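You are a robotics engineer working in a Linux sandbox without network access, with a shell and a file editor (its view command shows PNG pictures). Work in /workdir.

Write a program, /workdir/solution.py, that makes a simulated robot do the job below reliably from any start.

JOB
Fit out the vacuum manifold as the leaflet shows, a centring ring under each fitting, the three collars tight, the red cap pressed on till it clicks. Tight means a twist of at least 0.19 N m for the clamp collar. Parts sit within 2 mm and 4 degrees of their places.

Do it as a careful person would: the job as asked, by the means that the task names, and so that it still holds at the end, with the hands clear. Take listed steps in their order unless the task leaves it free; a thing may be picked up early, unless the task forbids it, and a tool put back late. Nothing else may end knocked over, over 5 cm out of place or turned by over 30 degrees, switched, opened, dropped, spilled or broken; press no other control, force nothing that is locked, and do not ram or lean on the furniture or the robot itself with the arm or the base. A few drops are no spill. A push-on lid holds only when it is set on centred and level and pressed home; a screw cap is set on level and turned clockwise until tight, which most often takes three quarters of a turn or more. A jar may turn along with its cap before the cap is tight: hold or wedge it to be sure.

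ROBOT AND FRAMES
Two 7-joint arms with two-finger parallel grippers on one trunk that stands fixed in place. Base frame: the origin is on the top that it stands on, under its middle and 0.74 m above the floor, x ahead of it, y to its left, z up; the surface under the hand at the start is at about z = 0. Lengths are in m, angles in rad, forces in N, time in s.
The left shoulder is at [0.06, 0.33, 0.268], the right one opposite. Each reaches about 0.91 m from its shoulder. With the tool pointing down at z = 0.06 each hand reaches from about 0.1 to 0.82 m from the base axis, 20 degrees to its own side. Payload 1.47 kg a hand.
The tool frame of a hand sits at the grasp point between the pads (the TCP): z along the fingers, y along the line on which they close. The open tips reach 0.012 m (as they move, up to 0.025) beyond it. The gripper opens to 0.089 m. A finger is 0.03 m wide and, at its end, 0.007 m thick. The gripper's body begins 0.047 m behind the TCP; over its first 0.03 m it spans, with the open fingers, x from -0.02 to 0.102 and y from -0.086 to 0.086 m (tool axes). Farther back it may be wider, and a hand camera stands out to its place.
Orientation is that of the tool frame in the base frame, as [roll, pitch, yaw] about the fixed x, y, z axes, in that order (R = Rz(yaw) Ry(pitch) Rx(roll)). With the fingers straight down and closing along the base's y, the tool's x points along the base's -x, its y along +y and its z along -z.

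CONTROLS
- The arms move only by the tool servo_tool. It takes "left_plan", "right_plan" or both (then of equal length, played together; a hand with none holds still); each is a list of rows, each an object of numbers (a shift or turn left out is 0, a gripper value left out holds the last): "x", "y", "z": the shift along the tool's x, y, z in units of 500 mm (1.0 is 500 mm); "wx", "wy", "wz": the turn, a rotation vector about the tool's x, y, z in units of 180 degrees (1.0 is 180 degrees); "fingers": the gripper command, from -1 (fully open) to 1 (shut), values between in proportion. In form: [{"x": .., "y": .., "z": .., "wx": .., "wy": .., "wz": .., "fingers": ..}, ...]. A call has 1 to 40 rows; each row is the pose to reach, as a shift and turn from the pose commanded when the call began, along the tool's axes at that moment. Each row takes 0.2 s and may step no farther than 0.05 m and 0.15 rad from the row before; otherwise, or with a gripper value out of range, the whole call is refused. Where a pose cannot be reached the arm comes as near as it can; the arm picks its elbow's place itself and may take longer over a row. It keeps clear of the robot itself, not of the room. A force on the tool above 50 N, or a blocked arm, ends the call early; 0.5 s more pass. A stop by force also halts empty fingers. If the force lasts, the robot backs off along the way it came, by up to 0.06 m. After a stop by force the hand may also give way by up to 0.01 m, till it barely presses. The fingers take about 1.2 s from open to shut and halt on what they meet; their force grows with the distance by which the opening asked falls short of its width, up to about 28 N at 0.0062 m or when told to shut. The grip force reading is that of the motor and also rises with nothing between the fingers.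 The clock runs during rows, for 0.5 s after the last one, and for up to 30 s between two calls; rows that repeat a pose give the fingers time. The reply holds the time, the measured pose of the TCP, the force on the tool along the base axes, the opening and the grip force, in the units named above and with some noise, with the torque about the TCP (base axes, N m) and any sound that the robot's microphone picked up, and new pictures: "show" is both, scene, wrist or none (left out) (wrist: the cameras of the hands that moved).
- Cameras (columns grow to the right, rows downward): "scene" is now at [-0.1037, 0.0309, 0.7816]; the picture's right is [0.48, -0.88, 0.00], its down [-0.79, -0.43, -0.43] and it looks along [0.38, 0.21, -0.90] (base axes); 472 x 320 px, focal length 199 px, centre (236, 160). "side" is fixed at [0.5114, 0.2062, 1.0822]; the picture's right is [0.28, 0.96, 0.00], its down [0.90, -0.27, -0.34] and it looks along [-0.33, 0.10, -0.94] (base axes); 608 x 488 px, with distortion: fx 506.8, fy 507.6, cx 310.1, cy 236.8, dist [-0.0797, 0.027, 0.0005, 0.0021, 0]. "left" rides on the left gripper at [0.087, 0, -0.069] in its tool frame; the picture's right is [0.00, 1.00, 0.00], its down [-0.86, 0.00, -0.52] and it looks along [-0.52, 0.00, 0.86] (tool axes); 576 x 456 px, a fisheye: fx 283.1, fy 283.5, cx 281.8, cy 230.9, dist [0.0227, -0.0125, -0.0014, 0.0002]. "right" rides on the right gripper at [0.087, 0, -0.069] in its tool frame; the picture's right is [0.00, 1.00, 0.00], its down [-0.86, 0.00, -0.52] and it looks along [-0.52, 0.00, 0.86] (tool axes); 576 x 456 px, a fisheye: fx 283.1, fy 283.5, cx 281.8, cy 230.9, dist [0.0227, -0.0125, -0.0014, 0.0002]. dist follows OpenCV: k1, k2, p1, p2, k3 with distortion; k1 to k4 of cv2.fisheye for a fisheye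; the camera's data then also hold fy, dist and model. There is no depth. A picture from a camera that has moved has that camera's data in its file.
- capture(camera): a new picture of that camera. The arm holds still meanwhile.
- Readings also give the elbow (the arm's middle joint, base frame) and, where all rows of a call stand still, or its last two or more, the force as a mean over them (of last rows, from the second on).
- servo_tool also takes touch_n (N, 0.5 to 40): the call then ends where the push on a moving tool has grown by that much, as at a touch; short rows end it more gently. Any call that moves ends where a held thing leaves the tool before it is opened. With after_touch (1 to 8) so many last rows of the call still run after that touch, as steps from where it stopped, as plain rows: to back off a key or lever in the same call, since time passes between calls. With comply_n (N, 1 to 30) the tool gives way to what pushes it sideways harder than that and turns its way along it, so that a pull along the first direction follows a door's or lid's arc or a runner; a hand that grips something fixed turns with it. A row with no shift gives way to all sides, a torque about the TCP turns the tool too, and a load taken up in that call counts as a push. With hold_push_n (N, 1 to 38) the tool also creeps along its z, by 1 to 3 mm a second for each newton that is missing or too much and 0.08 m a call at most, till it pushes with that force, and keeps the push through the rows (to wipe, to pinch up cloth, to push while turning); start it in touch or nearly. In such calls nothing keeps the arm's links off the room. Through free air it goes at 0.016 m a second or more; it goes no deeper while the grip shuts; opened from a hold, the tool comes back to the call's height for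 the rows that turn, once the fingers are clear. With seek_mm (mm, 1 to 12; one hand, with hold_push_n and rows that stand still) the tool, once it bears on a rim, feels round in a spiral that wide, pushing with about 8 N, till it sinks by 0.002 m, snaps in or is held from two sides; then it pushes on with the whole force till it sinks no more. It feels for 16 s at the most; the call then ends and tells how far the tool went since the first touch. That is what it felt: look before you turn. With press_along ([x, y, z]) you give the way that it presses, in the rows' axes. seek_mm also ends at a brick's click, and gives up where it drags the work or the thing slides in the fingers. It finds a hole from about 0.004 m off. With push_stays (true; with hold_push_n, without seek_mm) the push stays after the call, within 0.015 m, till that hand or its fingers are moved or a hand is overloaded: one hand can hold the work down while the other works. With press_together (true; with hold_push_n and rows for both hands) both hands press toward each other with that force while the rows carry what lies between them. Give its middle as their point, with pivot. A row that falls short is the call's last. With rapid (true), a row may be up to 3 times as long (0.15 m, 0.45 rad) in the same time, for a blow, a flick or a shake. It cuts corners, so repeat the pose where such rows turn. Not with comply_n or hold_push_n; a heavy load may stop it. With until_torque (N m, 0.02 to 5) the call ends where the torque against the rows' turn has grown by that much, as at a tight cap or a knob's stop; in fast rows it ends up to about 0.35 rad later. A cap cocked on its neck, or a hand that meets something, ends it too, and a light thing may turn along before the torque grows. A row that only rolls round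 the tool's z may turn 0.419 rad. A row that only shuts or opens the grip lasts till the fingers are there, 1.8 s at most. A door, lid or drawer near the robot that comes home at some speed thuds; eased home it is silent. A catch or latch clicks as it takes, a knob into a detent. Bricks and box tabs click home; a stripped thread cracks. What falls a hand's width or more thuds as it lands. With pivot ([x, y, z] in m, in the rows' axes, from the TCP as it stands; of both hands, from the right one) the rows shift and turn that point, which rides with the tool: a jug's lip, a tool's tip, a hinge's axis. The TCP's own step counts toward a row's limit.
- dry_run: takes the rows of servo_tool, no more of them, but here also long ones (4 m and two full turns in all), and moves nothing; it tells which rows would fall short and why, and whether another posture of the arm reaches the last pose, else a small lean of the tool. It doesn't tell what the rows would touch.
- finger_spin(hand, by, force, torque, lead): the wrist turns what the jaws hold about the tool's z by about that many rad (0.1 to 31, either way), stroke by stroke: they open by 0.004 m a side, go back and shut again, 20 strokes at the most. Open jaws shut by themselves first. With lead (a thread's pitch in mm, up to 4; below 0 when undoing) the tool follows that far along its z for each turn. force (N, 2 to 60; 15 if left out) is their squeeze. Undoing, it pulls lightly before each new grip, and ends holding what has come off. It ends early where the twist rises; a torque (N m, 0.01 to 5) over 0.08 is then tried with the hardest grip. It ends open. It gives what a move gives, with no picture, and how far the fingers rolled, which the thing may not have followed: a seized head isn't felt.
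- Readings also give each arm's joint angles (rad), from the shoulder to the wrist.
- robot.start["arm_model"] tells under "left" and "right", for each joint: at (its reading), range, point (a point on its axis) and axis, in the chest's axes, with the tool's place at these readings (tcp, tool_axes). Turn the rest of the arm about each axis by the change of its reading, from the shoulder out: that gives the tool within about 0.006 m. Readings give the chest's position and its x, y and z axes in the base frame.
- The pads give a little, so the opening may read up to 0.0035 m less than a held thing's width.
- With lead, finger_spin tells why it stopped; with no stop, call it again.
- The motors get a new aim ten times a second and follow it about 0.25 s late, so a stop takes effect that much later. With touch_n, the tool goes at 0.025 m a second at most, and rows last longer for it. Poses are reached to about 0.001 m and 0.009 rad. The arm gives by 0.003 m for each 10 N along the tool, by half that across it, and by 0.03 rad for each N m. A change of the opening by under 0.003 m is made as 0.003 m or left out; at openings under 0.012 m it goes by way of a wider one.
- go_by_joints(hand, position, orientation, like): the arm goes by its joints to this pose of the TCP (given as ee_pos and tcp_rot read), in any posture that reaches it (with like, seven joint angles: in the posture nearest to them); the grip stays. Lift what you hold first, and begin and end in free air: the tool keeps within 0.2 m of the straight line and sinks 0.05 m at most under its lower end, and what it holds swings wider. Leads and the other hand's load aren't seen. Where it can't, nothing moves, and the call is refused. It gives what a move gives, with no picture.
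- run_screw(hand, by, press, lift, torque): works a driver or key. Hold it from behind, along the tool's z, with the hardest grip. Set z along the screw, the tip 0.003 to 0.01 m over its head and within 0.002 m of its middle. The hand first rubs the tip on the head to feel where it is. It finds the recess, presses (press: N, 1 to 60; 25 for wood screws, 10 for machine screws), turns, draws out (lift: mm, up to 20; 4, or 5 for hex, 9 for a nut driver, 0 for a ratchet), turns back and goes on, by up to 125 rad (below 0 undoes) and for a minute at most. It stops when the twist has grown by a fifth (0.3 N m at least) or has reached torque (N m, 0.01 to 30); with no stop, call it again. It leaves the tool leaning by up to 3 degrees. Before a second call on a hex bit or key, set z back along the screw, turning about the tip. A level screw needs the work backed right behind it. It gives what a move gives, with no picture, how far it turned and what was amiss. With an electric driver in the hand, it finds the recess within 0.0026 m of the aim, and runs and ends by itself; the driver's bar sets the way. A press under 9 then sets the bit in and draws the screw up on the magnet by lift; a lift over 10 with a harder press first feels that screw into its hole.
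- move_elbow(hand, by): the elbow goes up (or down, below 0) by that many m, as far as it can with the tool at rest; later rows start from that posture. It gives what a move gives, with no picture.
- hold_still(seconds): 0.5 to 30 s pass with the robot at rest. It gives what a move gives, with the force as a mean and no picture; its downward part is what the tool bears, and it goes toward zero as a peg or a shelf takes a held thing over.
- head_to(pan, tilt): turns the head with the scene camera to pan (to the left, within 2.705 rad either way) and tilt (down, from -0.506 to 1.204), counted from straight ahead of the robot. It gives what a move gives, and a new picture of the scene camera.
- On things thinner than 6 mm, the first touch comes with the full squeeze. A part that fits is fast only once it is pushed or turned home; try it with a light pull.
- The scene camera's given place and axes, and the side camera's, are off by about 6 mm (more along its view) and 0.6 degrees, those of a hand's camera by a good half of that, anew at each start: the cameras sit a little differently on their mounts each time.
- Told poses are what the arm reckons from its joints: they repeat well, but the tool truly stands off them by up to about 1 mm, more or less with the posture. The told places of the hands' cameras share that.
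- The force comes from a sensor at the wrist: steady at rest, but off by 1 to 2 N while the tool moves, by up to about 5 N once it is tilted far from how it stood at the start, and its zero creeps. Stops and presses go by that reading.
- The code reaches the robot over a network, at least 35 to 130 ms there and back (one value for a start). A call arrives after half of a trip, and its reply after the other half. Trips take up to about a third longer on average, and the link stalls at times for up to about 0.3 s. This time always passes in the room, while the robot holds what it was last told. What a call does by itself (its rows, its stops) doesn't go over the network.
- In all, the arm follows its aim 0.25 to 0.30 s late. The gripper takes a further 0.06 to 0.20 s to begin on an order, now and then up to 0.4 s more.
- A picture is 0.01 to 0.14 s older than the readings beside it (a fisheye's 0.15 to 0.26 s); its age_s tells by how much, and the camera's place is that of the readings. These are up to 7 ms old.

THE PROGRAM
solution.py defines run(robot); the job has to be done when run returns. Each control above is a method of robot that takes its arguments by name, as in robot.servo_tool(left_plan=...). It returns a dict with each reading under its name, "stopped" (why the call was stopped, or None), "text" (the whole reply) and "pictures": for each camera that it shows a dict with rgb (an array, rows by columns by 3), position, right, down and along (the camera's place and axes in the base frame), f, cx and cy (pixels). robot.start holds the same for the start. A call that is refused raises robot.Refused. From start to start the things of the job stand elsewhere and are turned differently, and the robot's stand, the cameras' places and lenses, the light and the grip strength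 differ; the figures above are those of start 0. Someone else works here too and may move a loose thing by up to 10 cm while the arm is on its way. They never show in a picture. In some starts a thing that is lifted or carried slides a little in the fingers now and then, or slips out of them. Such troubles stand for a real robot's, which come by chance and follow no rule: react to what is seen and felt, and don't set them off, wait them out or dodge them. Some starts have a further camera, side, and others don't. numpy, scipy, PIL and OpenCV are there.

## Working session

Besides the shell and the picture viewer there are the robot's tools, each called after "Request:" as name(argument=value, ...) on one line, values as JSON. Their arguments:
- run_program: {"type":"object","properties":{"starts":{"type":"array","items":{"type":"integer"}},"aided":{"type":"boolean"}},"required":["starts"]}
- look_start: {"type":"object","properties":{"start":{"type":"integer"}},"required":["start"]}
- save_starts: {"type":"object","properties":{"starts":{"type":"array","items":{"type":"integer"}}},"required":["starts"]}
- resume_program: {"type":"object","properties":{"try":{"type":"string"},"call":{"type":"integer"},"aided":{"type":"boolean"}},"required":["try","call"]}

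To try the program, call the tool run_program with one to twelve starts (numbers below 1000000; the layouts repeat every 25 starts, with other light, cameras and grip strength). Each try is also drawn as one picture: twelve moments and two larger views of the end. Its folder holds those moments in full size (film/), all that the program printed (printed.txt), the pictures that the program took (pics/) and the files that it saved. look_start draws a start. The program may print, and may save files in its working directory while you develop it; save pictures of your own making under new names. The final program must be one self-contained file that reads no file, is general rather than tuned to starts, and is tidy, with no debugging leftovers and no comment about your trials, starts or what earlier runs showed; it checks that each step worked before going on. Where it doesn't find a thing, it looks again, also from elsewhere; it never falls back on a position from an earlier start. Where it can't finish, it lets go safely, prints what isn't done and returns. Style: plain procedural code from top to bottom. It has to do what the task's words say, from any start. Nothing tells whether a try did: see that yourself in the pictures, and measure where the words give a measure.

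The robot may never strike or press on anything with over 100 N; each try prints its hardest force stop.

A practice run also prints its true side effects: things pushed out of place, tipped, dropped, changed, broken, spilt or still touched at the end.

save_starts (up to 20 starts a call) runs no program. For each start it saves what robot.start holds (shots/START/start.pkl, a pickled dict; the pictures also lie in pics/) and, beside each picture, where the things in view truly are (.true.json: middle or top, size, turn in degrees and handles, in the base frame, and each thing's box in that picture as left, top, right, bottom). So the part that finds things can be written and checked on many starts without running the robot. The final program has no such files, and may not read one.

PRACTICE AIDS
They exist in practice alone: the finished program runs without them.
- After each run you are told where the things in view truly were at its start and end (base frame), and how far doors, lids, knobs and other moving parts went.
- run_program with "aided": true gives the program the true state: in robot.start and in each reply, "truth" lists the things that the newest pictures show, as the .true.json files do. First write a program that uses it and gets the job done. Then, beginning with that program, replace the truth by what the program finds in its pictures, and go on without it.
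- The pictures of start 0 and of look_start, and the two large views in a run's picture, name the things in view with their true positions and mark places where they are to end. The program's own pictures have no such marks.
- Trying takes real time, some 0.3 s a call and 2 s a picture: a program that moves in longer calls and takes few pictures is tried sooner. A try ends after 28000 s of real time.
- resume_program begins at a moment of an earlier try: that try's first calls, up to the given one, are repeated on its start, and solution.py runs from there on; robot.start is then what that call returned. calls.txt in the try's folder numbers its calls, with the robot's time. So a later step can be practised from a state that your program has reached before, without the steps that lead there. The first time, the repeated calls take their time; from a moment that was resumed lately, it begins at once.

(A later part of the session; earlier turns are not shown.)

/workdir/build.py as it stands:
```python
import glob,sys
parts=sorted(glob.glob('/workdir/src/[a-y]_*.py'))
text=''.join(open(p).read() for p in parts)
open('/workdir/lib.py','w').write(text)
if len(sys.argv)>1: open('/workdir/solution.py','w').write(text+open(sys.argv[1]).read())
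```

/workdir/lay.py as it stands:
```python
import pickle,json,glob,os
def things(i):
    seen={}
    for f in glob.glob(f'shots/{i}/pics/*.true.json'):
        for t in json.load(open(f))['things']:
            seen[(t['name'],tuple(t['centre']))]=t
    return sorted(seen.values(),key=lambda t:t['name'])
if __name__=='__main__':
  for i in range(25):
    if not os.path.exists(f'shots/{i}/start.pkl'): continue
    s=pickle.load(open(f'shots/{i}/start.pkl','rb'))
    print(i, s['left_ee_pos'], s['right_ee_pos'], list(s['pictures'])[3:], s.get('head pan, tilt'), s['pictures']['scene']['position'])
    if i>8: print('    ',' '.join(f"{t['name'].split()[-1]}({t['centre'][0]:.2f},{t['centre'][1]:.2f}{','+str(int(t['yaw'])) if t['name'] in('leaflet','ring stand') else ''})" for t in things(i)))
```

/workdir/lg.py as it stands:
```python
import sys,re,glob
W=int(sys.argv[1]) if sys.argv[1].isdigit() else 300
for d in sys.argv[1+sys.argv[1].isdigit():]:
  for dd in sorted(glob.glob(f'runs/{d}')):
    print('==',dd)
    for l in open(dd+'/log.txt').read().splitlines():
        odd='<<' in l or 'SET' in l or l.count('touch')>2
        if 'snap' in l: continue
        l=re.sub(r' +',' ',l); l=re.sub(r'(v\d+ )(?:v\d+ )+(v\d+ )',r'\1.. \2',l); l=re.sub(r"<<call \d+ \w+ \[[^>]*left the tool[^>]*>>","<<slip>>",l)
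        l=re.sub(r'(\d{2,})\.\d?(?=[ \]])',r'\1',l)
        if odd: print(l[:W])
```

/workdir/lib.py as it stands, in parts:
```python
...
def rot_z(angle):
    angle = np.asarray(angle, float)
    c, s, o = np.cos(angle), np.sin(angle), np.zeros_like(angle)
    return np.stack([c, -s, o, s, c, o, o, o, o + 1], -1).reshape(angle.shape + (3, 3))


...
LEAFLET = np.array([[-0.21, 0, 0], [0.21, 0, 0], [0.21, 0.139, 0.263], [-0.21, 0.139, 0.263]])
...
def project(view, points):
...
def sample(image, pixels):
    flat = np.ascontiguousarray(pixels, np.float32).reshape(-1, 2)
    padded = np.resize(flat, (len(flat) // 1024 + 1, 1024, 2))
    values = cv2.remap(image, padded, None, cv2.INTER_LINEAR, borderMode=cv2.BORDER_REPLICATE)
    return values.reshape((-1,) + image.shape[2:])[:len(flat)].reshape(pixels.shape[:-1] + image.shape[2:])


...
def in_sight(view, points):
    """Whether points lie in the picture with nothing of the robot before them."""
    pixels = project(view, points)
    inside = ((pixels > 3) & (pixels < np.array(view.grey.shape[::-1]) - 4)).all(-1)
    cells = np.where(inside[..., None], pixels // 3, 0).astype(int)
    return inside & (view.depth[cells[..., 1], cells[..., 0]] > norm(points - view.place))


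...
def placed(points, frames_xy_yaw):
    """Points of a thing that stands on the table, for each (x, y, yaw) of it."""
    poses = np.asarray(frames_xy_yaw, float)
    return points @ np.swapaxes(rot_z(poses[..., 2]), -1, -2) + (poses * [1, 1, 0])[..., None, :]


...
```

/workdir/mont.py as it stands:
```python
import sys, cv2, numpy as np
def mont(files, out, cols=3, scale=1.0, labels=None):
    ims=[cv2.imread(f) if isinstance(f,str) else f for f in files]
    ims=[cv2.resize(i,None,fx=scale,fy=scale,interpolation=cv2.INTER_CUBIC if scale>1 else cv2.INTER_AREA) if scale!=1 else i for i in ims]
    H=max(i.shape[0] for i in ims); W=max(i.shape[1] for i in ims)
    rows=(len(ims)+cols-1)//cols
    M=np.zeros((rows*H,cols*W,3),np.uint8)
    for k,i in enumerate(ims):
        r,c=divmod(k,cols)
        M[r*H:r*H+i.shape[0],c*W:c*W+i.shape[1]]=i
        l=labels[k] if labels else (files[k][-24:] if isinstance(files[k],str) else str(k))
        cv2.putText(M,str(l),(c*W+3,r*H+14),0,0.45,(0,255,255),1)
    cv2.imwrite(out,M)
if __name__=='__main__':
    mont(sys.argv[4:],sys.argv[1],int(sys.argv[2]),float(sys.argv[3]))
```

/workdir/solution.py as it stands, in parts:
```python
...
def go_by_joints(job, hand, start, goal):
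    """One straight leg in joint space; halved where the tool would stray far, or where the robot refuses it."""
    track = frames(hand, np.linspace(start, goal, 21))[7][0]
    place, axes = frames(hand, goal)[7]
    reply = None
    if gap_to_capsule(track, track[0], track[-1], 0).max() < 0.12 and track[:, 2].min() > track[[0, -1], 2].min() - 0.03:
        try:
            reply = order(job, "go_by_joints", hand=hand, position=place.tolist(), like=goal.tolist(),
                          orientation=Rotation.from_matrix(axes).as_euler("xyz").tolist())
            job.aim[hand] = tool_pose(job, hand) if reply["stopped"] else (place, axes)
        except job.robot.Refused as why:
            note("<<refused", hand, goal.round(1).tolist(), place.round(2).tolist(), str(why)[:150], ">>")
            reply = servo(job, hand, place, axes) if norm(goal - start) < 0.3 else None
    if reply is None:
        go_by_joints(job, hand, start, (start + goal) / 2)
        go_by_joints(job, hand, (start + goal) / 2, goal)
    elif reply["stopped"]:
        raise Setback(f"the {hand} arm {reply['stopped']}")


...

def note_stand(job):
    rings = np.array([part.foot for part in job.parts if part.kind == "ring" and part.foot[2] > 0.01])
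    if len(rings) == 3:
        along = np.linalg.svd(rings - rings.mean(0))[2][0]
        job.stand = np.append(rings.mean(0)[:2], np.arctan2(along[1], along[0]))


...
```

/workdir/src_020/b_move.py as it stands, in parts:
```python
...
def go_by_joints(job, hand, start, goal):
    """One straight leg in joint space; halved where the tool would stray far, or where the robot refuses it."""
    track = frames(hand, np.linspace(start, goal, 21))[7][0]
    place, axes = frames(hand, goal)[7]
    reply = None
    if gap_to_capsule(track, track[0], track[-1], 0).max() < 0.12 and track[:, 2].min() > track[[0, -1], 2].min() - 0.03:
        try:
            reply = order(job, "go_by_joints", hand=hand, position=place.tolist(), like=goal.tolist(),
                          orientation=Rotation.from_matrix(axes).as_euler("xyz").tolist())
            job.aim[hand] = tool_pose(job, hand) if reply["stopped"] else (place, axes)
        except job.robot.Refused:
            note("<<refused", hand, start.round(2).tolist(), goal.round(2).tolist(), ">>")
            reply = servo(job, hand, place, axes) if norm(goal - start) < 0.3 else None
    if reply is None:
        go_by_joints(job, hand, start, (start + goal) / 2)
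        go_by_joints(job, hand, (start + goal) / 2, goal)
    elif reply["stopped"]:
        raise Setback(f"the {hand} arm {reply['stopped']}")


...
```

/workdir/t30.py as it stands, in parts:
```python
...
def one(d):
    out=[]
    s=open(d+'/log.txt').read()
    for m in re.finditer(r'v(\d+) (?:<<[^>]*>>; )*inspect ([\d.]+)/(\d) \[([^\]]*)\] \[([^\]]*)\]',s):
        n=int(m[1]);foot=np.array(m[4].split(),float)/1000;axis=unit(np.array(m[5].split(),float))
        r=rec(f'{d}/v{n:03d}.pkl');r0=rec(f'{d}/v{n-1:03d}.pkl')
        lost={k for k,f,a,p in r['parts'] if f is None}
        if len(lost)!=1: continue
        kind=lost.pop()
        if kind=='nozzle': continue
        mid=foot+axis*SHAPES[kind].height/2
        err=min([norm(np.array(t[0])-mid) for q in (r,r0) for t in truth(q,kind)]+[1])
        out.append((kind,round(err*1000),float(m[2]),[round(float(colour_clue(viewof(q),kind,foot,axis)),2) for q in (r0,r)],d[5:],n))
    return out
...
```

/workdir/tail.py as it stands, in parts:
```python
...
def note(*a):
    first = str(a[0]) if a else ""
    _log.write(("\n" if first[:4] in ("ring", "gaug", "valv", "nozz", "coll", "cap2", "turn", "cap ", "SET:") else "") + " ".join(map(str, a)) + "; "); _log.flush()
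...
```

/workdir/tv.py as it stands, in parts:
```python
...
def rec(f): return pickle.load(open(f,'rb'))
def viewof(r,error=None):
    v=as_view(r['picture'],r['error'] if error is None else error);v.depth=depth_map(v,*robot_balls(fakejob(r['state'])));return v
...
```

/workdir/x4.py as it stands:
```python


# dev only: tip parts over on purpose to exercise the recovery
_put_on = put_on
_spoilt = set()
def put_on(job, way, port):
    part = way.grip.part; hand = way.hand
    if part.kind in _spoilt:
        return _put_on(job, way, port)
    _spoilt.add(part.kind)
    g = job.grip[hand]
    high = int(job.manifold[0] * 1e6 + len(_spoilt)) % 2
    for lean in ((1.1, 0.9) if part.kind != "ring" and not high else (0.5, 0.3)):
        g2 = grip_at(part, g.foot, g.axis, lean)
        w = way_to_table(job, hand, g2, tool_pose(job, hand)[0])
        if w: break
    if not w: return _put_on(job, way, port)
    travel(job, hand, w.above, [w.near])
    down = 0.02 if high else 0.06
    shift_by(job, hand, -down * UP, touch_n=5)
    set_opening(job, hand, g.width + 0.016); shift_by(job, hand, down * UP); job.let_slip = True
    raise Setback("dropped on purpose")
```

Request:
run_program(starts=[50,51,52,53,54,55,56,57,58,68,71,72], aided=true)

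```text
start 50: the program ran to its end; ended at 1003 s after 549 calls; force stops 0; side effects: none; picture: runs/023_start50/film.png
truly, at the start (base frame, m): centring ring middle [0.218, 0.585, 0.021], turned -89.0 degrees; gauge head middle [0.414, 0.55, 0.035], turned -71.0 degrees; centring ring middle [0.22, 0.515, 0.021], turned -89.0 degrees; vent valve middle [0.159, 0.204, 0.028], turned 100.0 degrees; centring ring middle [0.222, 0.445, 0.021], turned -89.0 degrees; hose nozzle middle [0.079, 0.422, 0.027], turned 116.0 degrees; clamp collar middle [0.146, 0.084, 0.011], turned 93.0 degrees; clamp collar middle [0.128, -0.144, 0.011], turned -121.0 degrees; clamp collar middle [0.343, 0.324, 0.011], turned 102.0 degrees; dust cap middle [0.34, 0.216, 0.012], turned -76.0 degrees; leaflet middle [0.56, 0.282, 0.133], turned -89.0 degrees; ring stand middle [0.22, 0.515, 0.011], turned -89.0 degrees
truly, at the end (base frame, m): centring ring middle [0.253, 0.109, 0.076], turned 161.0 degrees; gauge head middle [0.254, 0.29, 0.113], turned 169.0 degrees; centring ring middle [0.253, 0.2, 0.076], turned -179.0 degrees; vent valve middle [0.254, 0.201, 0.106], turned 100.0 degrees; centring ring middle [0.253, 0.29, 0.076], turned -135.0 degrees; hose nozzle middle [0.253, 0.109, 0.105], turned -4.0 degrees; clamp collar middle [0.253, 0.2, 0.078], turned -34.0 degrees; clamp collar middle [0.253, 0.11, 0.078], turned -64.0 degrees; clamp collar middle [0.253, 0.29, 0.078], turned 151.0 degrees; dust cap middle [0.253, 0.109, 0.126], turned -46.0 degrees
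The manifold is fitted out.

start 51: the program ran to its end; ended at 1000 s after 559 calls; force stops 0; side effects: none; picture: runs/023_start51/film.png
truly, at the start (base frame, m): centring ring middle [0.105, -0.06, 0.021], turned -11.0 degrees; gauge head middle [0.038, -0.112, 0.035], turned 68.0 degrees; centring ring middle [0.174, -0.073, 0.021], turned -11.0 degrees; vent valve middle [0.38, -0.178, 0.028], turned -41.0 degrees; centring ring middle [0.243, -0.086, 0.021], turned -11.0 degrees; hose nozzle middle [0.091, 0.072, 0.027], turned 55.0 degrees; clamp collar middle [0.533, -0.366, 0.011], turned -134.0 degrees; clamp collar middle [0.414, -0.319, 0.011], turned 156.0 degrees; clamp collar middle [0.289, -0.428, 0.011], turned -149.0 degrees; dust cap middle [0.456, -0.545, 0.012], turned 48.0 degrees; leaflet middle [0.527, -0.029, 0.133], turned -57.0 degrees; ring stand middle [0.174, -0.073, 0.011], turned -11.0 degrees
truly, at the end (base frame, m): centring ring middle [0.313, -0.309, 0.076], turned -24.0 degrees; gauge head middle [0.186, -0.182, 0.113], turned 68.0 degrees; centring ring middle [0.186, -0.182, 0.076], turned -24.0 degrees; vent valve middle [0.25, -0.246, 0.106], turned -55.0 degrees; centring ring middle [0.25, -0.245, 0.076], turned -10.0 degrees; hose nozzle middle [0.313, -0.308, 0.105], turned -22.0 degrees; clamp collar middle [0.313, -0.309, 0.078], turned -123.0 degrees; clamp collar middle [0.186, -0.182, 0.078], turned 166.0 degrees; clamp collar middle [0.25, -0.245, 0.078], turned 145.0 degrees; dust cap middle [0.313, -0.308, 0.126], turned 94.0 degrees
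The manifold is fitted out.

start 52: the program ran to its end; ended at 949 s after 539 calls; force stops 0; side effects: none; picture: runs/023_start52/film.png
truly, at the start (base frame, m): centring ring middle [0.429, 0.476, 0.021], turned -115.0 degrees; gauge head middle [0.357, 0.172, 0.035], turned -98.0 degrees; centring ring middle [0.4, 0.413, 0.021], turned -115.0 degrees; vent valve middle [0.166, 0.251, 0.028], turned -79.0 degrees; centring ring middle [0.371, 0.349, 0.021], turned -115.0 degrees; hose nozzle middle [0.558, 0.581, 0.027], turned 102.0 degrees; clamp collar middle [0.134, -0.02, 0.011], turned -71.0 degrees; clamp collar middle [0.228, 0.055, 0.011], turned 128.0 degrees; clamp collar middle [0.401, 0.104, 0.011], turned 137.0 degrees; dust cap middle [0.135, 0.201, 0.012], turned -21.0 degrees; ring stand middle [0.4, 0.413, 0.011], turned -115.0 degrees; leaflet middle [0.611, -0.011, 0.133], turned -134.0 degrees
truly, at the end (base frame, m): centring ring middle [0.186, 0.11, 0.076], turned 141.0 degrees; gauge head middle [0.314, 0.238, 0.113], turned -84.0 degrees; centring ring middle [0.25, 0.175, 0.076], turned 157.0 degrees; vent valve middle [0.25, 0.176, 0.106], turned -35.0 degrees; centring ring middle [0.313, 0.238, 0.076], turned -145.0 degrees; hose nozzle middle [0.186, 0.11, 0.105], turned 26.0 degrees; clamp collar middle [0.186, 0.111, 0.078], turned 43.0 degrees; clamp collar middle [0.25, 0.175, 0.078], turned -72.0 degrees; clamp collar middle [0.313, 0.238, 0.078], turned 179.0 degrees; dust cap middle [0.186, 0.11, 0.126], turned 39.0 degrees
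The manifold is fitted out.

start 53: the program ran to its end; ended at 957 s after 547 calls; force stops 0; side effects: none; picture: runs/023_start53/film.png
truly, at the start (base frame, m): centring ring middle [0.215, 0.61, 0.021], turned -76.0 degrees; gauge head middle [0.359, 0.495, 0.035], turned 62.0 degrees; centring ring middle [0.232, 0.542, 0.021], turned -76.0 degrees; vent valve middle [0.08, 0.598, 0.028], turned -137.0 degrees; centring ring middle [0.249, 0.474, 0.021], turned -76.0 degrees; hose nozzle middle [0.402, 0.579, 0.027], turned -66.0 degrees; clamp collar middle [0.205, 0.006, 0.011], turned 138.0 degrees; clamp collar middle [0.346, 0.157, 0.011], turned 14.0 degrees; clamp collar middle [0.258, -0.239, 0.011], turned 104.0 degrees; dust cap middle [0.097, 0.001, 0.012], turned -141.0 degrees; leaflet middle [0.557, 0.115, 0.133], turned -103.0 degrees; ring stand middle [0.232, 0.542, 0.011], turned -76.0 degrees
truly, at the end (base frame, m): centring ring middle [0.253, 0.11, 0.076], turned 148.0 degrees; gauge head middle [0.254, 0.29, 0.113], turned 16.0 degrees; centring ring middle [0.253, 0.2, 0.076], turned -122.0 degrees; vent valve middle [0.253, 0.2, 0.106], turned 118.0 degrees; centring ring middle [0.254, 0.29, 0.076], turned -107.0 degrees; hose nozzle middle [0.253, 0.111, 0.105], turned -143.0 degrees; clamp collar middle [0.253, 0.2, 0.078], turned 116.0 degrees; clamp collar middle [0.253, 0.29, 0.078], turned 69.0 degrees; clamp collar middle [0.253, 0.11, 0.078], turned 130.0 degrees; dust cap middle [0.253, 0.111, 0.126], turned 159.0 degrees
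The manifold is fitted out.

start 54: the program ran to its end; ended at 1127 s after 650 calls; force stops 0; side effects: none; picture: runs/023_start54/film.png
truly, at the start (base frame, m): centring ring middle [0.445, 0.507, 0.021], turned -133.0 degrees; gauge head middle [0.401, 0.1, 0.035], turned 36.0 degrees; centring ring middle [0.396, 0.456, 0.021], turned -133.0 degrees; vent valve middle [0.478, 0.423, 0.028], turned -78.0 degrees; centring ring middle [0.348, 0.406, 0.021], turned -133.0 degrees; hose nozzle middle [0.596, 0.341, 0.027], turned 49.0 degrees; clamp collar middle [0.194, 0.272, 0.011], turned 51.0 degrees; clamp collar middle [0.215, 0.034, 0.011], turned 64.0 degrees; clamp collar middle [0.127, 0.184, 0.011], turned 115.0 degrees; dust cap middle [0.099, 0.017, 0.012], turned -133.0 degrees; leaflet middle [0.543, -0.045, 0.133], turned -147.0 degrees; ring stand middle [0.396, 0.456, 0.011], turned -133.0 degrees
truly, at the end (base frame, m): centring ring middle [0.186, 0.111, 0.076], turned 135.0 degrees; gauge head middle [0.313, 0.238, 0.113], turned -89.0 degrees; centring ring middle [0.249, 0.174, 0.076], turned 157.0 degrees; vent valve middle [0.249, 0.174, 0.106], turned -123.0 degrees; centring ring middle [0.313, 0.238, 0.076], turned 157.0 degrees; hose nozzle middle [0.186, 0.11, 0.105], turned 4.0 degrees; clamp collar middle [0.313, 0.238, 0.078], turned 137.0 degrees; clamp collar middle [0.186, 0.111, 0.078], turned -154.0 degrees; clamp collar middle [0.25, 0.175, 0.078], turned -110.0 degrees; dust cap middle [0.186, 0.11, 0.126], turned 1.0 degrees
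Setback: the gauge slipped out of the fingers.
The manifold is fitted out.

start 55: the program ran to its end; ended at 960 s after 547 calls; force stops 0; side effects: none; picture: runs/023_start55/film.png
truly, at the start (base frame, m): centring ring middle [0.556, 0.395, 0.021], turned -149.0 degrees; gauge head middle [0.183, 0.225, 0.035], turned -7.0 degrees; centring ring middle [0.496, 0.358, 0.021], turned -149.0 degrees; vent valve middle [0.326, 0.452, 0.028], turned 143.0 degrees; centring ring middle [0.436, 0.322, 0.021], turned -149.0 degrees; hose nozzle middle [0.422, 0.171, 0.027], turned 67.0 degrees; clamp collar middle [0.293, 0.096, 0.011], turned 173.0 degrees; clamp collar middle [0.06, -0.087, 0.011], turned -153.0 degrees; clamp collar middle [0.114, 0.007, 0.011], turned 69.0 degrees; dust cap middle [0.244, 0.007, 0.012], turned -170.0 degrees; ring stand middle [0.496, 0.358, 0.011], turned -149.0 degrees; leaflet middle [0.495, -0.113, 0.133], turned -134.0 degrees
truly, at the end (base frame, m): centring ring middle [0.186, 0.111, 0.076], turned 135.0 degrees; gauge head middle [0.313, 0.238, 0.113], turned 44.0 degrees; centring ring middle [0.25, 0.175, 0.076], turned 152.0 degrees; vent valve middle [0.25, 0.175, 0.106], turned 84.0 degrees; centring ring middle [0.313, 0.238, 0.076], turned -178.0 degrees; hose nozzle middle [0.185, 0.111, 0.105], turned 98.0 degrees; clamp collar middle [0.313, 0.238, 0.078], turned -81.0 degrees; clamp collar middle [0.186, 0.111, 0.078], turned -135.0 degrees; clamp collar middle [0.25, 0.175, 0.078], turned 138.0 degrees; dust cap middle [0.185, 0.111, 0.126], turned -140.0 degrees
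The manifold is fitted out.

start 56: the program ran to its end; ended at 920 s after 528 calls; force stops 0; side effects: none; picture: runs/023_start56/film.png
truly, at the start (base frame, m): centring ring middle [0.445, 0.575, 0.021], turned -118.0 degrees; gauge head middle [0.518, 0.29, 0.035], turned 7.0 degrees; centring ring middle [0.412, 0.513, 0.021], turned -118.0 degrees; vent valve middle [0.475, 0.193, 0.028], turned -8.0 degrees; centring ring middle [0.379, 0.452, 0.021], turned -118.0 degrees; hose nozzle middle [0.576, 0.599, 0.027], turned -9.0 degrees; clamp collar middle [0.163, -0.055, 0.011], turned 77.0 degrees; clamp collar middle [0.073, 0.099, 0.011], turned 77.0 degrees; clamp collar middle [0.238, 0.029, 0.011], turned 85.0 degrees; dust cap middle [0.105, 0.011, 0.012], turned 128.0 degrees; leaflet middle [0.473, -0.066, 0.133], turned -136.0 degrees; ring stand middle [0.412, 0.513, 0.011], turned -118.0 degrees
truly, at the end (base frame, m): centring ring middle [0.186, 0.181, 0.076], turned 63.0 degrees; gauge head middle [0.314, 0.308, 0.113], turned -8.0 degrees; centring ring middle [0.25, 0.246, 0.076], turned -150.0 degrees; vent valve middle [0.25, 0.246, 0.106], turned 7.0 degrees; centring ring middle [0.314, 0.308, 0.076], turned -151.0 degrees; hose nozzle middle [0.186, 0.181, 0.105], turned -114.0 degrees; clamp collar middle [0.186, 0.182, 0.078], turned 75.0 degrees; clamp collar middle [0.25, 0.245, 0.078], turned 118.0 degrees; clamp collar middle [0.313, 0.309, 0.078], turned 88.0 degrees; dust cap middle [0.186, 0.181, 0.126], turned -172.0 degrees
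The manifold is fitted out.

start 57: the program ran to its end; ended at 934 s after 537 calls; force stops 0; side effects: none; picture: runs/023_start57/film.png
truly, at the start (base frame, m): centring ring middle [0.129, -0.045, 0.021], turned -40.0 degrees; gauge head middle [0.102, -0.125, 0.035], turned 48.0 degrees; centring ring middle [0.183, -0.09, 0.021], turned -40.0 degrees; vent valve middle [-0.12, -0.068, 0.028], turned 74.0 degrees; centring ring middle [0.237, -0.134, 0.021], turned -40.0 degrees; hose nozzle middle [0.212, 0.022, 0.027], turned -107.0 degrees; clamp collar middle [0.242, -0.473, 0.011], turned -109.0 degrees; clamp collar middle [0.448, -0.294, 0.011], turned -62.0 degrees; clamp collar middle [0.513, -0.373, 0.011], turned -94.0 degrees; dust cap middle [0.449, -0.495, 0.012], turned -148.0 degrees; leaflet middle [0.56, -0.025, 0.133], turned -50.0 degrees; ring stand middle [0.183, -0.089, 0.011], turned -40.0 degrees
truly, at the end (base frame, m): centring ring middle [0.314, -0.309, 0.076], turned -59.0 degrees; gauge head middle [0.186, -0.182, 0.113], turned 48.0 degrees; centring ring middle [0.25, -0.246, 0.076], turned -38.0 degrees; vent valve middle [0.25, -0.246, 0.106], turned -105.0 degrees; centring ring middle [0.186, -0.182, 0.076], turned -9.0 degrees; hose nozzle middle [0.314, -0.308, 0.105], turned -152.0 degrees; clamp collar middle [0.25, -0.245, 0.078], turned -83.0 degrees; clamp collar middle [0.186, -0.182, 0.078], turned -49.0 degrees; clamp collar middle [0.313, -0.309, 0.078], turned -48.0 degrees; dust cap middle [0.314, -0.308, 0.126], turned -133.0 degrees
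The manifold is fitted out.

start 58: the program ran to its end; ended at 983 s after 568 calls; force stops 0; side effects: none; picture: runs/023_start58/film.png
truly, at the start (base frame, m): centring ring middle [0.49, 0.436, 0.021], turned -140.0 degrees; gauge head middle [0.529, 0.56, 0.035], turned -156.0 degrees; centring ring middle [0.436, 0.391, 0.021], turned -140.0 degrees; vent valve middle [0.232, 0.348, 0.028], turned -115.0 degrees; centring ring middle [0.382, 0.346, 0.021], turned -140.0 degrees; hose nozzle middle [0.478, 0.198, 0.027], turned -158.0 degrees; clamp collar middle [0.289, -0.146, 0.011], turned 128.0 degrees; clamp collar middle [0.215, -0.097, 0.011], turned 42.0 degrees; clamp collar middle [0.371, 0.15, 0.011], turned 24.0 degrees; dust cap middle [0.262, 0.04, 0.012], turned 64.0 degrees; leaflet middle [0.614, -0.029, 0.133], turned -134.0 degrees; ring stand middle [0.436, 0.391, 0.011], turned -140.0 degrees
truly, at the end (base frame, m): centring ring middle [0.186, 0.111, 0.076], turned 145.0 degrees; gauge head middle [0.314, 0.238, 0.113], turned 144.0 degrees; centring ring middle [0.25, 0.175, 0.076], turned 146.0 degrees; vent valve middle [0.25, 0.175, 0.106], turned 175.0 degrees; centring ring middle [0.314, 0.238, 0.076], turned 169.0 degrees; hose nozzle middle [0.186, 0.11, 0.105], turned -98.0 degrees; clamp collar middle [0.186, 0.111, 0.078], turned 120.0 degrees; clamp collar middle [0.25, 0.175, 0.078], turned 44.0 degrees; clamp collar middle [0.313, 0.238, 0.078], turned -25.0 degrees; dust cap middle [0.186, 0.11, 0.126], turned 94.0 degrees
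Setback: the valve is not between the fingers.
The manifold is fitted out.

start 68: the program ran to its end; ended at 979 s after 562 calls; force stops 0; side effects: none; picture: runs/023_start68/film.png
truly, at the start (base frame, m): centring ring middle [0.225, 0.45, 0.021], turned -97.0 degrees; gauge head middle [0.085, 0.0, 0.035], turned 170.0 degrees; centring ring middle [0.216, 0.381, 0.021], turned -97.0 degrees; vent valve middle [0.302, 0.185, 0.028], turned 16.0 degrees; centring ring middle [0.208, 0.311, 0.021], turned -97.0 degrees; hose nozzle middle [0.111, 0.181, 0.027], turned 162.0 degrees; clamp collar middle [0.298, -0.264, 0.011], turned -38.0 degrees; clamp collar middle [0.223, -0.137, 0.011], turned -178.0 degrees; clamp collar middle [0.205, -0.223, 0.011], turned -94.0 degrees; dust cap middle [0.278, 0.041, 0.012], turned -81.0 degrees; leaflet middle [0.496, 0.183, 0.133], turned -87.0 degrees; scrap tray middle [0.203, 0.95, 0.015], turned -90.0 degrees
truly, at the end (base frame, m): centring ring middle [0.203, -0.04, 0.076], turned 175.0 degrees; gauge head middle [0.204, 0.141, 0.113], turned -160.0 degrees; centring ring middle [0.203, 0.05, 0.076], turned 85.0 degrees; vent valve middle [0.203, 0.051, 0.106], turned 1.0 degrees; centring ring middle [0.203, 0.14, 0.076], turned -67.0 degrees; hose nozzle middle [0.203, -0.041, 0.105], turned 43.0 degrees; clamp collar middle [0.203, -0.04, 0.078], turned -30.0 degrees; clamp collar middle [0.203, 0.14, 0.078], turned -170.0 degrees; clamp collar middle [0.203, 0.05, 0.078], turned -115.0 degrees; dust cap middle [0.203, -0.041, 0.126], turned -36.0 degrees
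The manifold is fitted out.

start 71: the program ran to its end; ended at 1291 s after 722 calls; force stops 0; side effects: none; picture: runs/023_start71/film.png
truly, at the start (base frame, m): centring ring middle [0.256, 0.554, 0.021], turned -93.0 degrees; gauge head middle [0.118, 0.441, 0.035], turned -29.0 degrees; centring ring middle [0.252, 0.484, 0.021], turned -93.0 degrees; vent valve middle [0.011, 0.442, 0.028], turned -5.0 degrees; centring ring middle [0.248, 0.414, 0.021], turned -93.0 degrees; hose nozzle middle [0.455, 0.486, 0.027], turned -138.0 degrees; clamp collar middle [0.364, 0.063, 0.011], turned -35.0 degrees; clamp collar middle [0.417, -0.126, 0.011], turned -13.0 degrees; clamp collar middle [0.14, -0.092, 0.011], turned -133.0 degrees; dust cap middle [0.301, 0.137, 0.012], turned -112.0 degrees; leaflet middle [0.614, 0.198, 0.133], turned -104.0 degrees
truly, at the end (base frame, m): 
Setback: the left arm stopped (left hand): the held thing left the tool; the commanded pose is now the measured one.
Setback: the collar slipped out of the fingers.
The manifold is fitted out.

start 72: the program ran to its end; ended at 936 s after 526 calls; force stops 0; side effects: none; picture: runs/023_start72/film.png
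truly, at the start (base frame, m): centring ring middle [0.42, 0.548, 0.021], turned -101.0 degrees; gauge head middle [0.465, 0.278, 0.035], turned 119.0 degrees; centring ring middle [0.406, 0.479, 0.021], turned -101.0 degrees; vent valve middle [0.445, 0.181, 0.028], turned 138.0 degrees; centring ring middle [0.392, 0.41, 0.021], turned -101.0 degrees; hose nozzle middle [0.536, 0.363, 0.027], turned -110.0 degrees; clamp collar middle [0.093, -0.069, 0.011], turned 148.0 degrees; clamp collar middle [-0.086, 0.089, 0.011], turned 104.0 degrees; clamp collar middle [0.287, 0.123, 0.011], turned -165.0 degrees; dust cap middle [0.164, -0.108, 0.012], turned 11.0 degrees; leaflet middle [0.513, -0.038, 0.133], turned -119.0 degrees; ring stand middle [0.406, 0.479, 0.011], turned -101.0 degrees
truly, at the end (base frame, m): centring ring middle [0.186, 0.111, 0.076], turned -161.0 degrees; gauge head middle [0.314, 0.239, 0.113], turned 89.0 degrees; centring ring middle [0.25, 0.175, 0.076], turned -111.0 degrees; vent valve middle [0.25, 0.175, 0.106], turned 168.0 degrees; centring ring middle [0.313, 0.239, 0.076], turned -144.0 degrees; hose nozzle middle [0.187, 0.111, 0.105], turned 179.0 degrees; clamp collar middle [0.25, 0.175, 0.078], turned 141.0 degrees; clamp collar middle [0.186, 0.111, 0.078], turned 80.0 degrees; clamp collar middle [0.313, 0.238, 0.078], turned -125.0 degrees; dust cap middle [0.187, 0.111, 0.126], turned 45.0 degrees
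The manifold is fitted out.
```

```bash
cd /workdir && python3 lg.py 420 '023_start*'; ls runs/023_start71 | head; ls runs/023_start71/film | tail -4
```

```text
== runs/023_start50
v1 .. v21 <<refused right [1.4, -1.1, 0.3, 1.3, -0.4, 1.8, -0.6] [0.03, -0.34, 0.77] it found no way there; nothing moved >>; <<refused right [1.4, -1.1, 0.3, 1.3, -0.4, 1.8, -0.6] [0.03, -0.34, 0.77] it found no way there; nothing moved >>; v22 .. v25 inspect 0.46/2 [413 550 0. ] [ 0. 0. 10]; v26 witness 0.47; 0.46 0.0; v27 v28 inspect 0.76/2 [219 515 15] [ 0. 0. 10]; v29 witness 0.74; 0.76 15.3; v30 .. v32 inspect 
== runs/023_start51
== runs/023_start52
== runs/023_start53
== runs/023_start54
gauge0 r c0.2 l0.00>0.00 ; v35 hover 0.45 [ 0.8 -1.9 0. ]; v36 near 0.51/0.51; <<slip>> 
SET: the gauge slipped out of the fingers; v37 .. v39 inspect 0.40/2 [381 120 22] [-6.8 7.3 -0.8]; v40 witness 0.41; 0.42 1.1; 
gauge0 r c4.9 l0.36>1.15 <<stage>>; v41 hover 0.42 [ 0.8 -1.5 0. ]; v42 near 0.45/0.45; v43 .. v45 inspect 0.49/2 [377 123 -0.2] [ 0. 0. 10]; v46 witness 0.36; 0.44 -0.2; 
gauge0 r c0.2 l0.00>0.00 ; v47 hover 0.36 [ 1.3 -2.5 0. ]; v48 near 0.45/0.45; v49 grip 0.40 [0.5]; seat 0.73/1.0 [-0.7 0.6]; touch [1. 0.4 2.8]; v50 grip 0.38 [-0.5]; touch [1.4 0. 2.8]; touch [0.5 1.5 2.8]; touch [-0.3 1.2 2.8]; touch [-0.5 0.1 2.8]; touch [ 0.3 -0.4 2.5]; touch [ 0.7 -0.5 2.6]; touch [2.9 0.8 5.7]; touch [-0.6 1.5 4.4]; touch [-1.4 1.3 5.6]; touch [-1.3 -0.8 5.5]; touch [ 0. -2.1 5.5]; touch [ 1.5
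collar1 l c7.7 l0.00>0.00 ; <<refused left [1.6, -0.7, -0.4, 1.8, 1.2, 0.6, 0.9] [0.25, 0.01, 0.84] it found no way there; nothing moved >>; v65 hover 0.41 [ 0.1 -0.9 0. ]; v66 near 0.39/0.39; <<refused left [1.7, -1.3, -0.4, 2.5, 2.1, -0.1, 2.0] [0.26, 0.05, 0.56] it found no way there; nothing moved >>; <<refused left [0.7, -0.8, 0.0, 2.7, 0.0, 1.2, -0.6] [0.25, 0.18, 0.21] it found no way there; nothing moved >>; 
collar2 r c1.1 l0.00>0.00 ; v70 hover 0.46 [ 1.2 -1.6 0. ]; v71 near 0.43/0.43; v72 grip 0.42 [1.2]; seat 0.31/1.0 [-0.3 -0.4]; touch [0.4 1. 2.3]; v73 grip 0.24 0.1 [0.3]; touch [0.7 0.4 2.9]; touch [0.5 1.2 1.6]; v74 set 0.38 [-0.1 0.4]; v75 
== runs/023_start55
== runs/023_start56
== runs/023_start57
== runs/023_start58
v1 .. v20 <<refused left [1.5, -0.9, 0.7, 0.9, 0.1, 1.5, -0.4] [-0.27, 0.4, 0.82] it found no way there; nothing moved >>; v21 .. v24 inspect 0.45/2 [528 560 0.3] [ 0. 0. 10]; v25 witness 0.50; 0.47 0.3; v26 v27 inspect 0.76/2 [489 436 16] [ 0. 0. 10]; v28 witness 0.77; 0.76 16.2; 
SET: the valve is not between the fingers; 
== runs/023_start68
ring1 l c6.8 l0.00>0.00 ; <<refused left [0.7, -0.6, -0.4, 1.9, 1.2, 0.6, -0.8] [0.48, 0.22, 0.76] it found no way there; nothing moved >>; v34 hover 0.78 [0.2 0.7 0. ]; v35 near 0.61/0.60; <<refused left [1.0, -0.7, -0.4, 2.7, 1.3, -0.0, -0.7] [0.45, 0.12, 0.32] it found no way there; nothing moved >>; <<refused left [1.0, -0.7, -0.4, 2.7, 1.3, -0.0, -0.7] [0.45, 0.12, 0.32] it found no way there; nothing moved >>; 
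== runs/023_start71
v1 .. v21 <<refused right [1.4, -1.1, 0.3, 1.3, -0.4, 1.8, -0.6] [0.03, -0.35, 0.77] it found no way there; nothing moved >>; <<refused right [1.4, -1.1, 0.3, 1.3, -0.4, 1.8, -0.6] [0.03, -0.35, 0.77] it found no way there; nothing moved >>; v22 .. v25 inspect 0.78/2 [256 553 15] [ 0. 0. 10]; v26 witness 0.75; 0.77 15.7; v27 .. v29 inspect 0.52/2 [ 416 -127 0.2] [ 0. 0. 10]; v30 witness 0.52; 0.52 -0.3; v31 v32 inspe
ring1 l c1.9 l0.00>0.00 ; v38 hover 0.78 [-0.5 0.7 0. ]; v39 near 0.64/0.64; <<slip>> 
SET: the left arm stopped (left hand): the held thing left the tool; the commanded pose is now the measured one; v40 .. v42 inspect 0.75/2 [454 201 0.1] [ 0. 0. 10]; v43 witness 0.74; 0.75 0.1; 
valve1 l c0.6 l0.50>-0.50 ; v56 hover 0.48 [-1.1 -0.4 0. ]; v57 near 0.59/0.59; v58 grip 0.54 [-0.6]; seat 0.71/1.0 [ 0.3 -0.5]; touch [0.6 0. 2.8]; v59 grip 0.55 [-0.8]; touch [ 2.3 -0.5 2.6]; touch [0.9 0.8 2.3]; touch [-0.7 1.1 0.4]; v60 set 0.50 [-0.2 0.4]; 
collar1 l c1.3 l0.00>0.00 ; v70 hover 0.55 [-0.9 0. 0. ]; v71 near 0.50/0.50; <<slip>> 
SET: the collar slipped out of the fingers; v72 .. v74 inspect 0.51/2 [ 52 -134 22] [ -0. -0. -10]; v75 witness 0.52; 0.51 0.8; 
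collar2 l c1.6 l0.45>1.12 <<stage>>; v81 hover 0.56 [ 1.8 -0.2 0. ]; v82 near 0.49/0.49; v83 .. v85 inspect 0.04/2 [ 404 -249 12] [ 9.9 -1.3 0.5]; v86 .. v89 inspect 0.47/2 [ 152 -141 27] [-8.7 5. 0. ]; v90 witness 0.53; 0.49 0.5; 
collar2 r c2.3 l0.45>1.12 <<stage>>; v91 hover 0.48 [1.6 1.1 0. ]; v92 near 0.54/0.54; <<refused right [-0.2, 0.5, 1.2, 2.1, 0.0, 1.8, -2.7] [0.17, -0.09, 0.19] it found no way there; nothing moved >>; 
== runs/023_start72
v1 .. v20 <<refused left [1.4, -0.9, 0.7, 0.9, 0.1, 1.5, -0.3] [-0.27, 0.37, 0.81] it found no way there; nothing moved >>; v21 .. v23 
calls.txt
film
film.png
log.txt
pics
printed.txt
solution.py
v001.pkl
v002.pkl
v003.pkl
08_774s.png
09_907s.png
10_1117s.png
11_1291s.png
```

View /workdir/runs/023_start71/film.png

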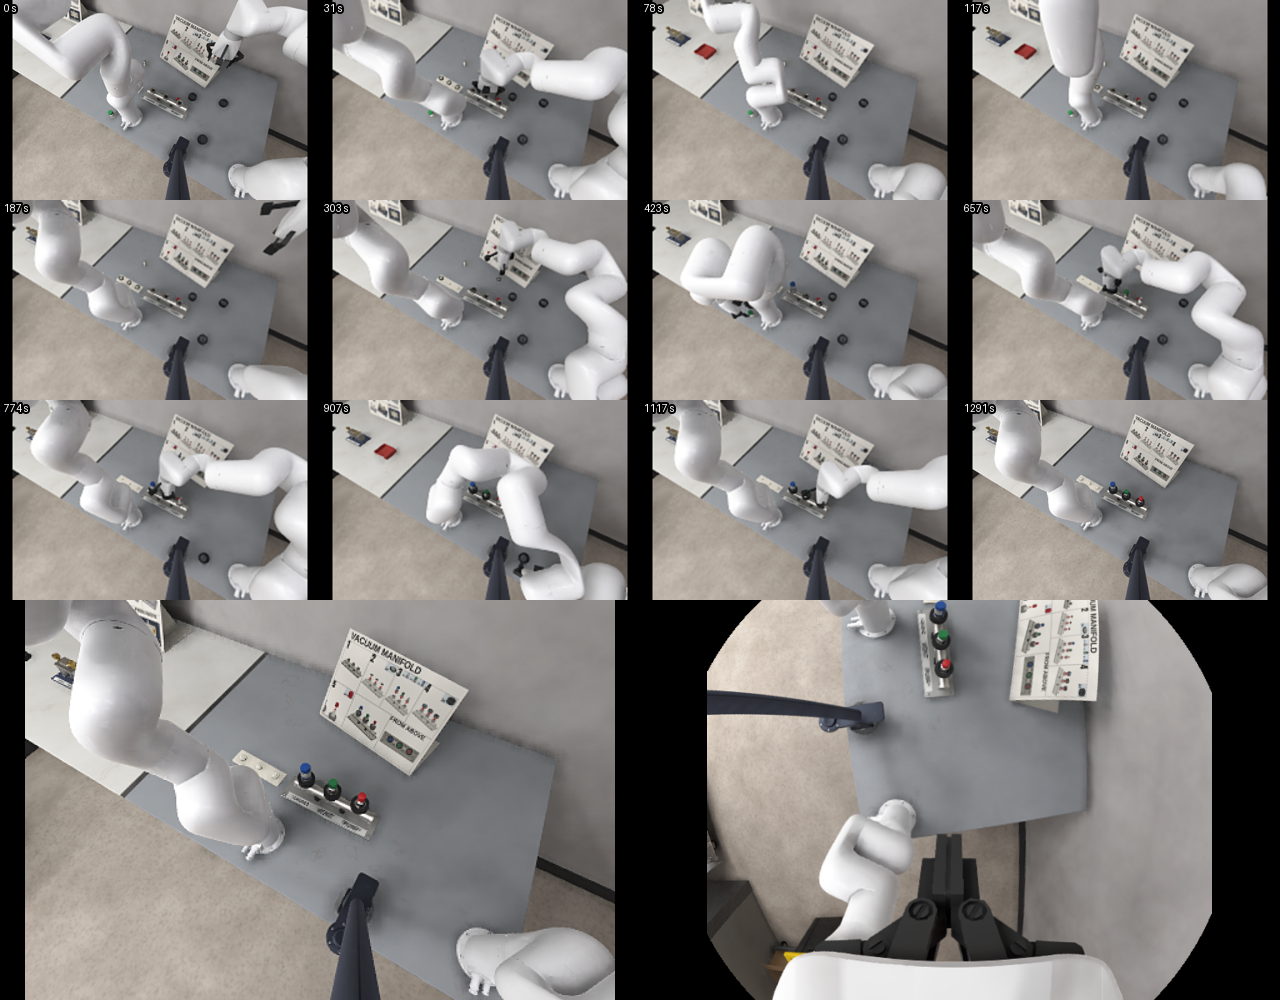

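```bash
cd /workdir && cat > t32.py <<'E'
from tv import *
from multiprocessing import Pool
runs={}
for d in sorted(glob.glob('runs/02*')):
    if os.path.exists(d+'/v030.pkl'): runs[int(d.split('start')[1])%25]=d
def one(i):
    d=runs[i];last=rec(d+'/v030.pkl');best=[(-1,None),(-1,None)]
    a,b,c,e=placed(LEAFLET,last['leaflet'])
    u,w=np.meshgrid(np.linspace(0,1,250),np.linspace(1,0,170))
    P0=a+u[...,None]*(b-a)+w[...,None]*(e-a)
    x,y=np.meshgrid(np.linspace(-0.15,0.15,250),np.linspace(-0.025,-0.057,27))
    P1=placed(np.stack([x,y,0*x+0.006],-1).reshape(-1,3),last['manifold']).reshape(27,250,3)
    for n in range(2,30):
        r=rec(f'{d}/v{n:03d}.pkl')
        if r['camera']=='scene': continue
        v=viewof(r,last['mounts'][r['camera']])
        for k,P in enumerate((P0,P1)):
            px=project(v,P[::8,::8]);area=np.abs(np.cross(np.diff(px,axis=0)[:,:-1],np.diff(px,axis=1)[:-1]))
            s=in_sight(v,P[::8,::8]).mean()**6*np.sqrt(area).mean()
            if k==1 and ((v.place-last['manifold']*[1,1,0])@rot_z(last['manifold'][2]))[1]>0: s*=0.3
            if s>best[k][0]: best[k]=(s,sample(r['picture']['rgb'][:,:,::-1].copy(),project(v,P)))
    im=np.vstack([best[0][1],best[1][1]]);cv2.putText(im,str(i),(215,16),0,0.55,(0,0,255),2);return im
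with Pool(2) as P: ims=P.map(one,sorted(runs))
print(sorted(runs))
while len(ims)%6: ims.append(ims[0]*0)
cv2.imwrite('v/a.png',np.vstack([np.hstack(ims[k:k+6]) for k in range(0,len(ims),6)]))
E
export OMP_NUM_THREADS=1 OPENBLAS_NUM_THREADS=1; python3 -W ignore t32.py
```

```text
[0, 1, 2, 3, 4, 5, 6, 7, 8, 9, 10, 11, 12, 13, 14, 15, 16, 18, 19, 20, 21, 22, 23, 24]
```

View /workdir/v/a.png

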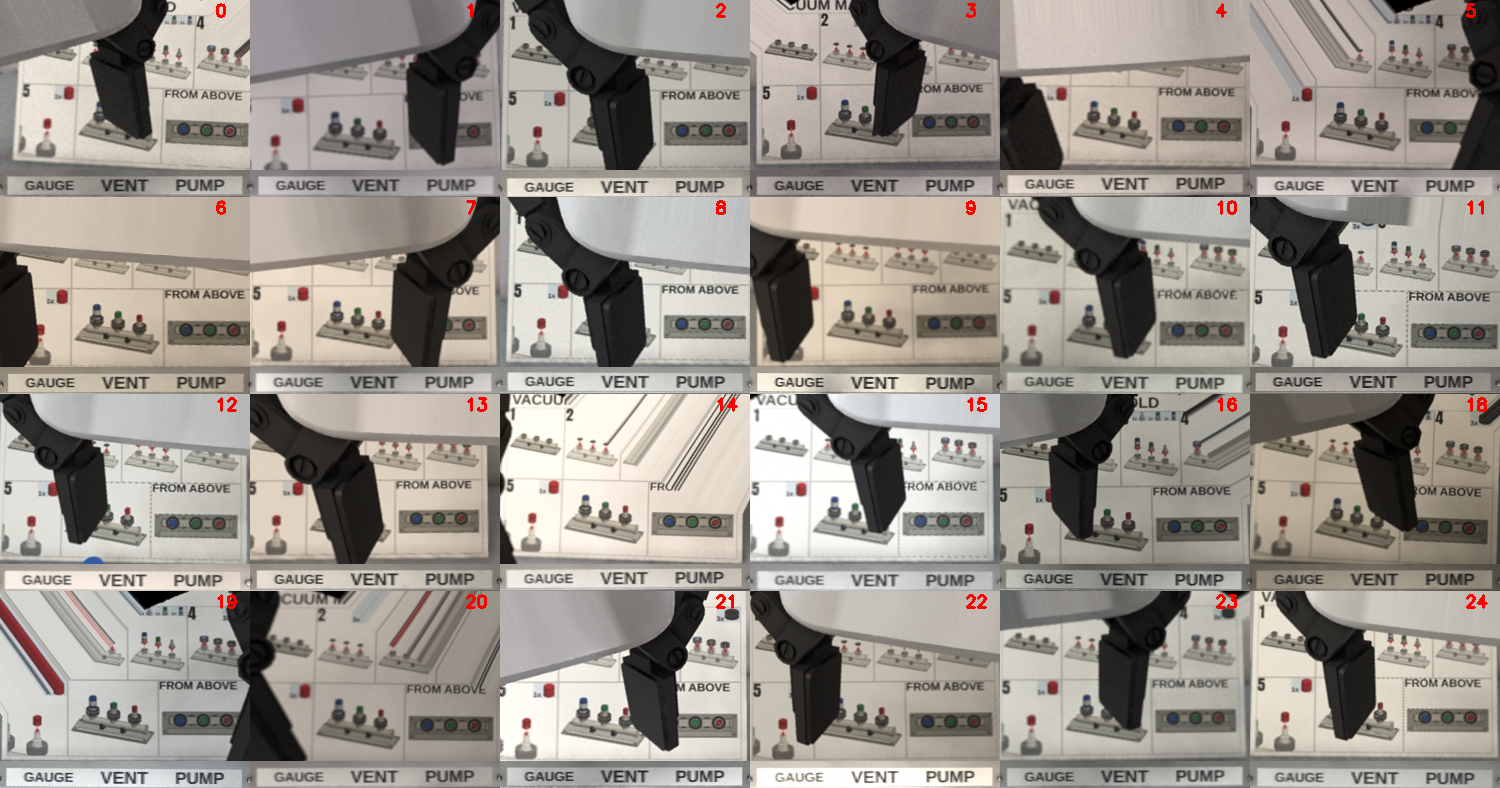

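```bash
cd /workdir && cat > final.py <<'E'
import glob,re,ast
text=''.join(open(p).read() for p in sorted(glob.glob('/workdir/src/[a-y]_*.py')))
text=re.sub(r'^ +note\(.*\n','',text,flags=re.M).replace('except job.robot.Refused as why:','except job.robot.Refused:')
assert 'note(' not in text.replace('note_stand(','')
ast.parse(text)
open('/workdir/solution.py','w').write(text)
print(len(text.splitlines()),'lines; longest',max(map(len,text.splitlines())))
E
python3 final.py; python3 -m pyflakes solution.py 2>&1 | head; cp solution.py final_023.py; cat hook.py x4.py > tail.py; python3 build.py tail.py
```

```text
1794 lines; longest 139
python3.13: No module named pyflakes
```

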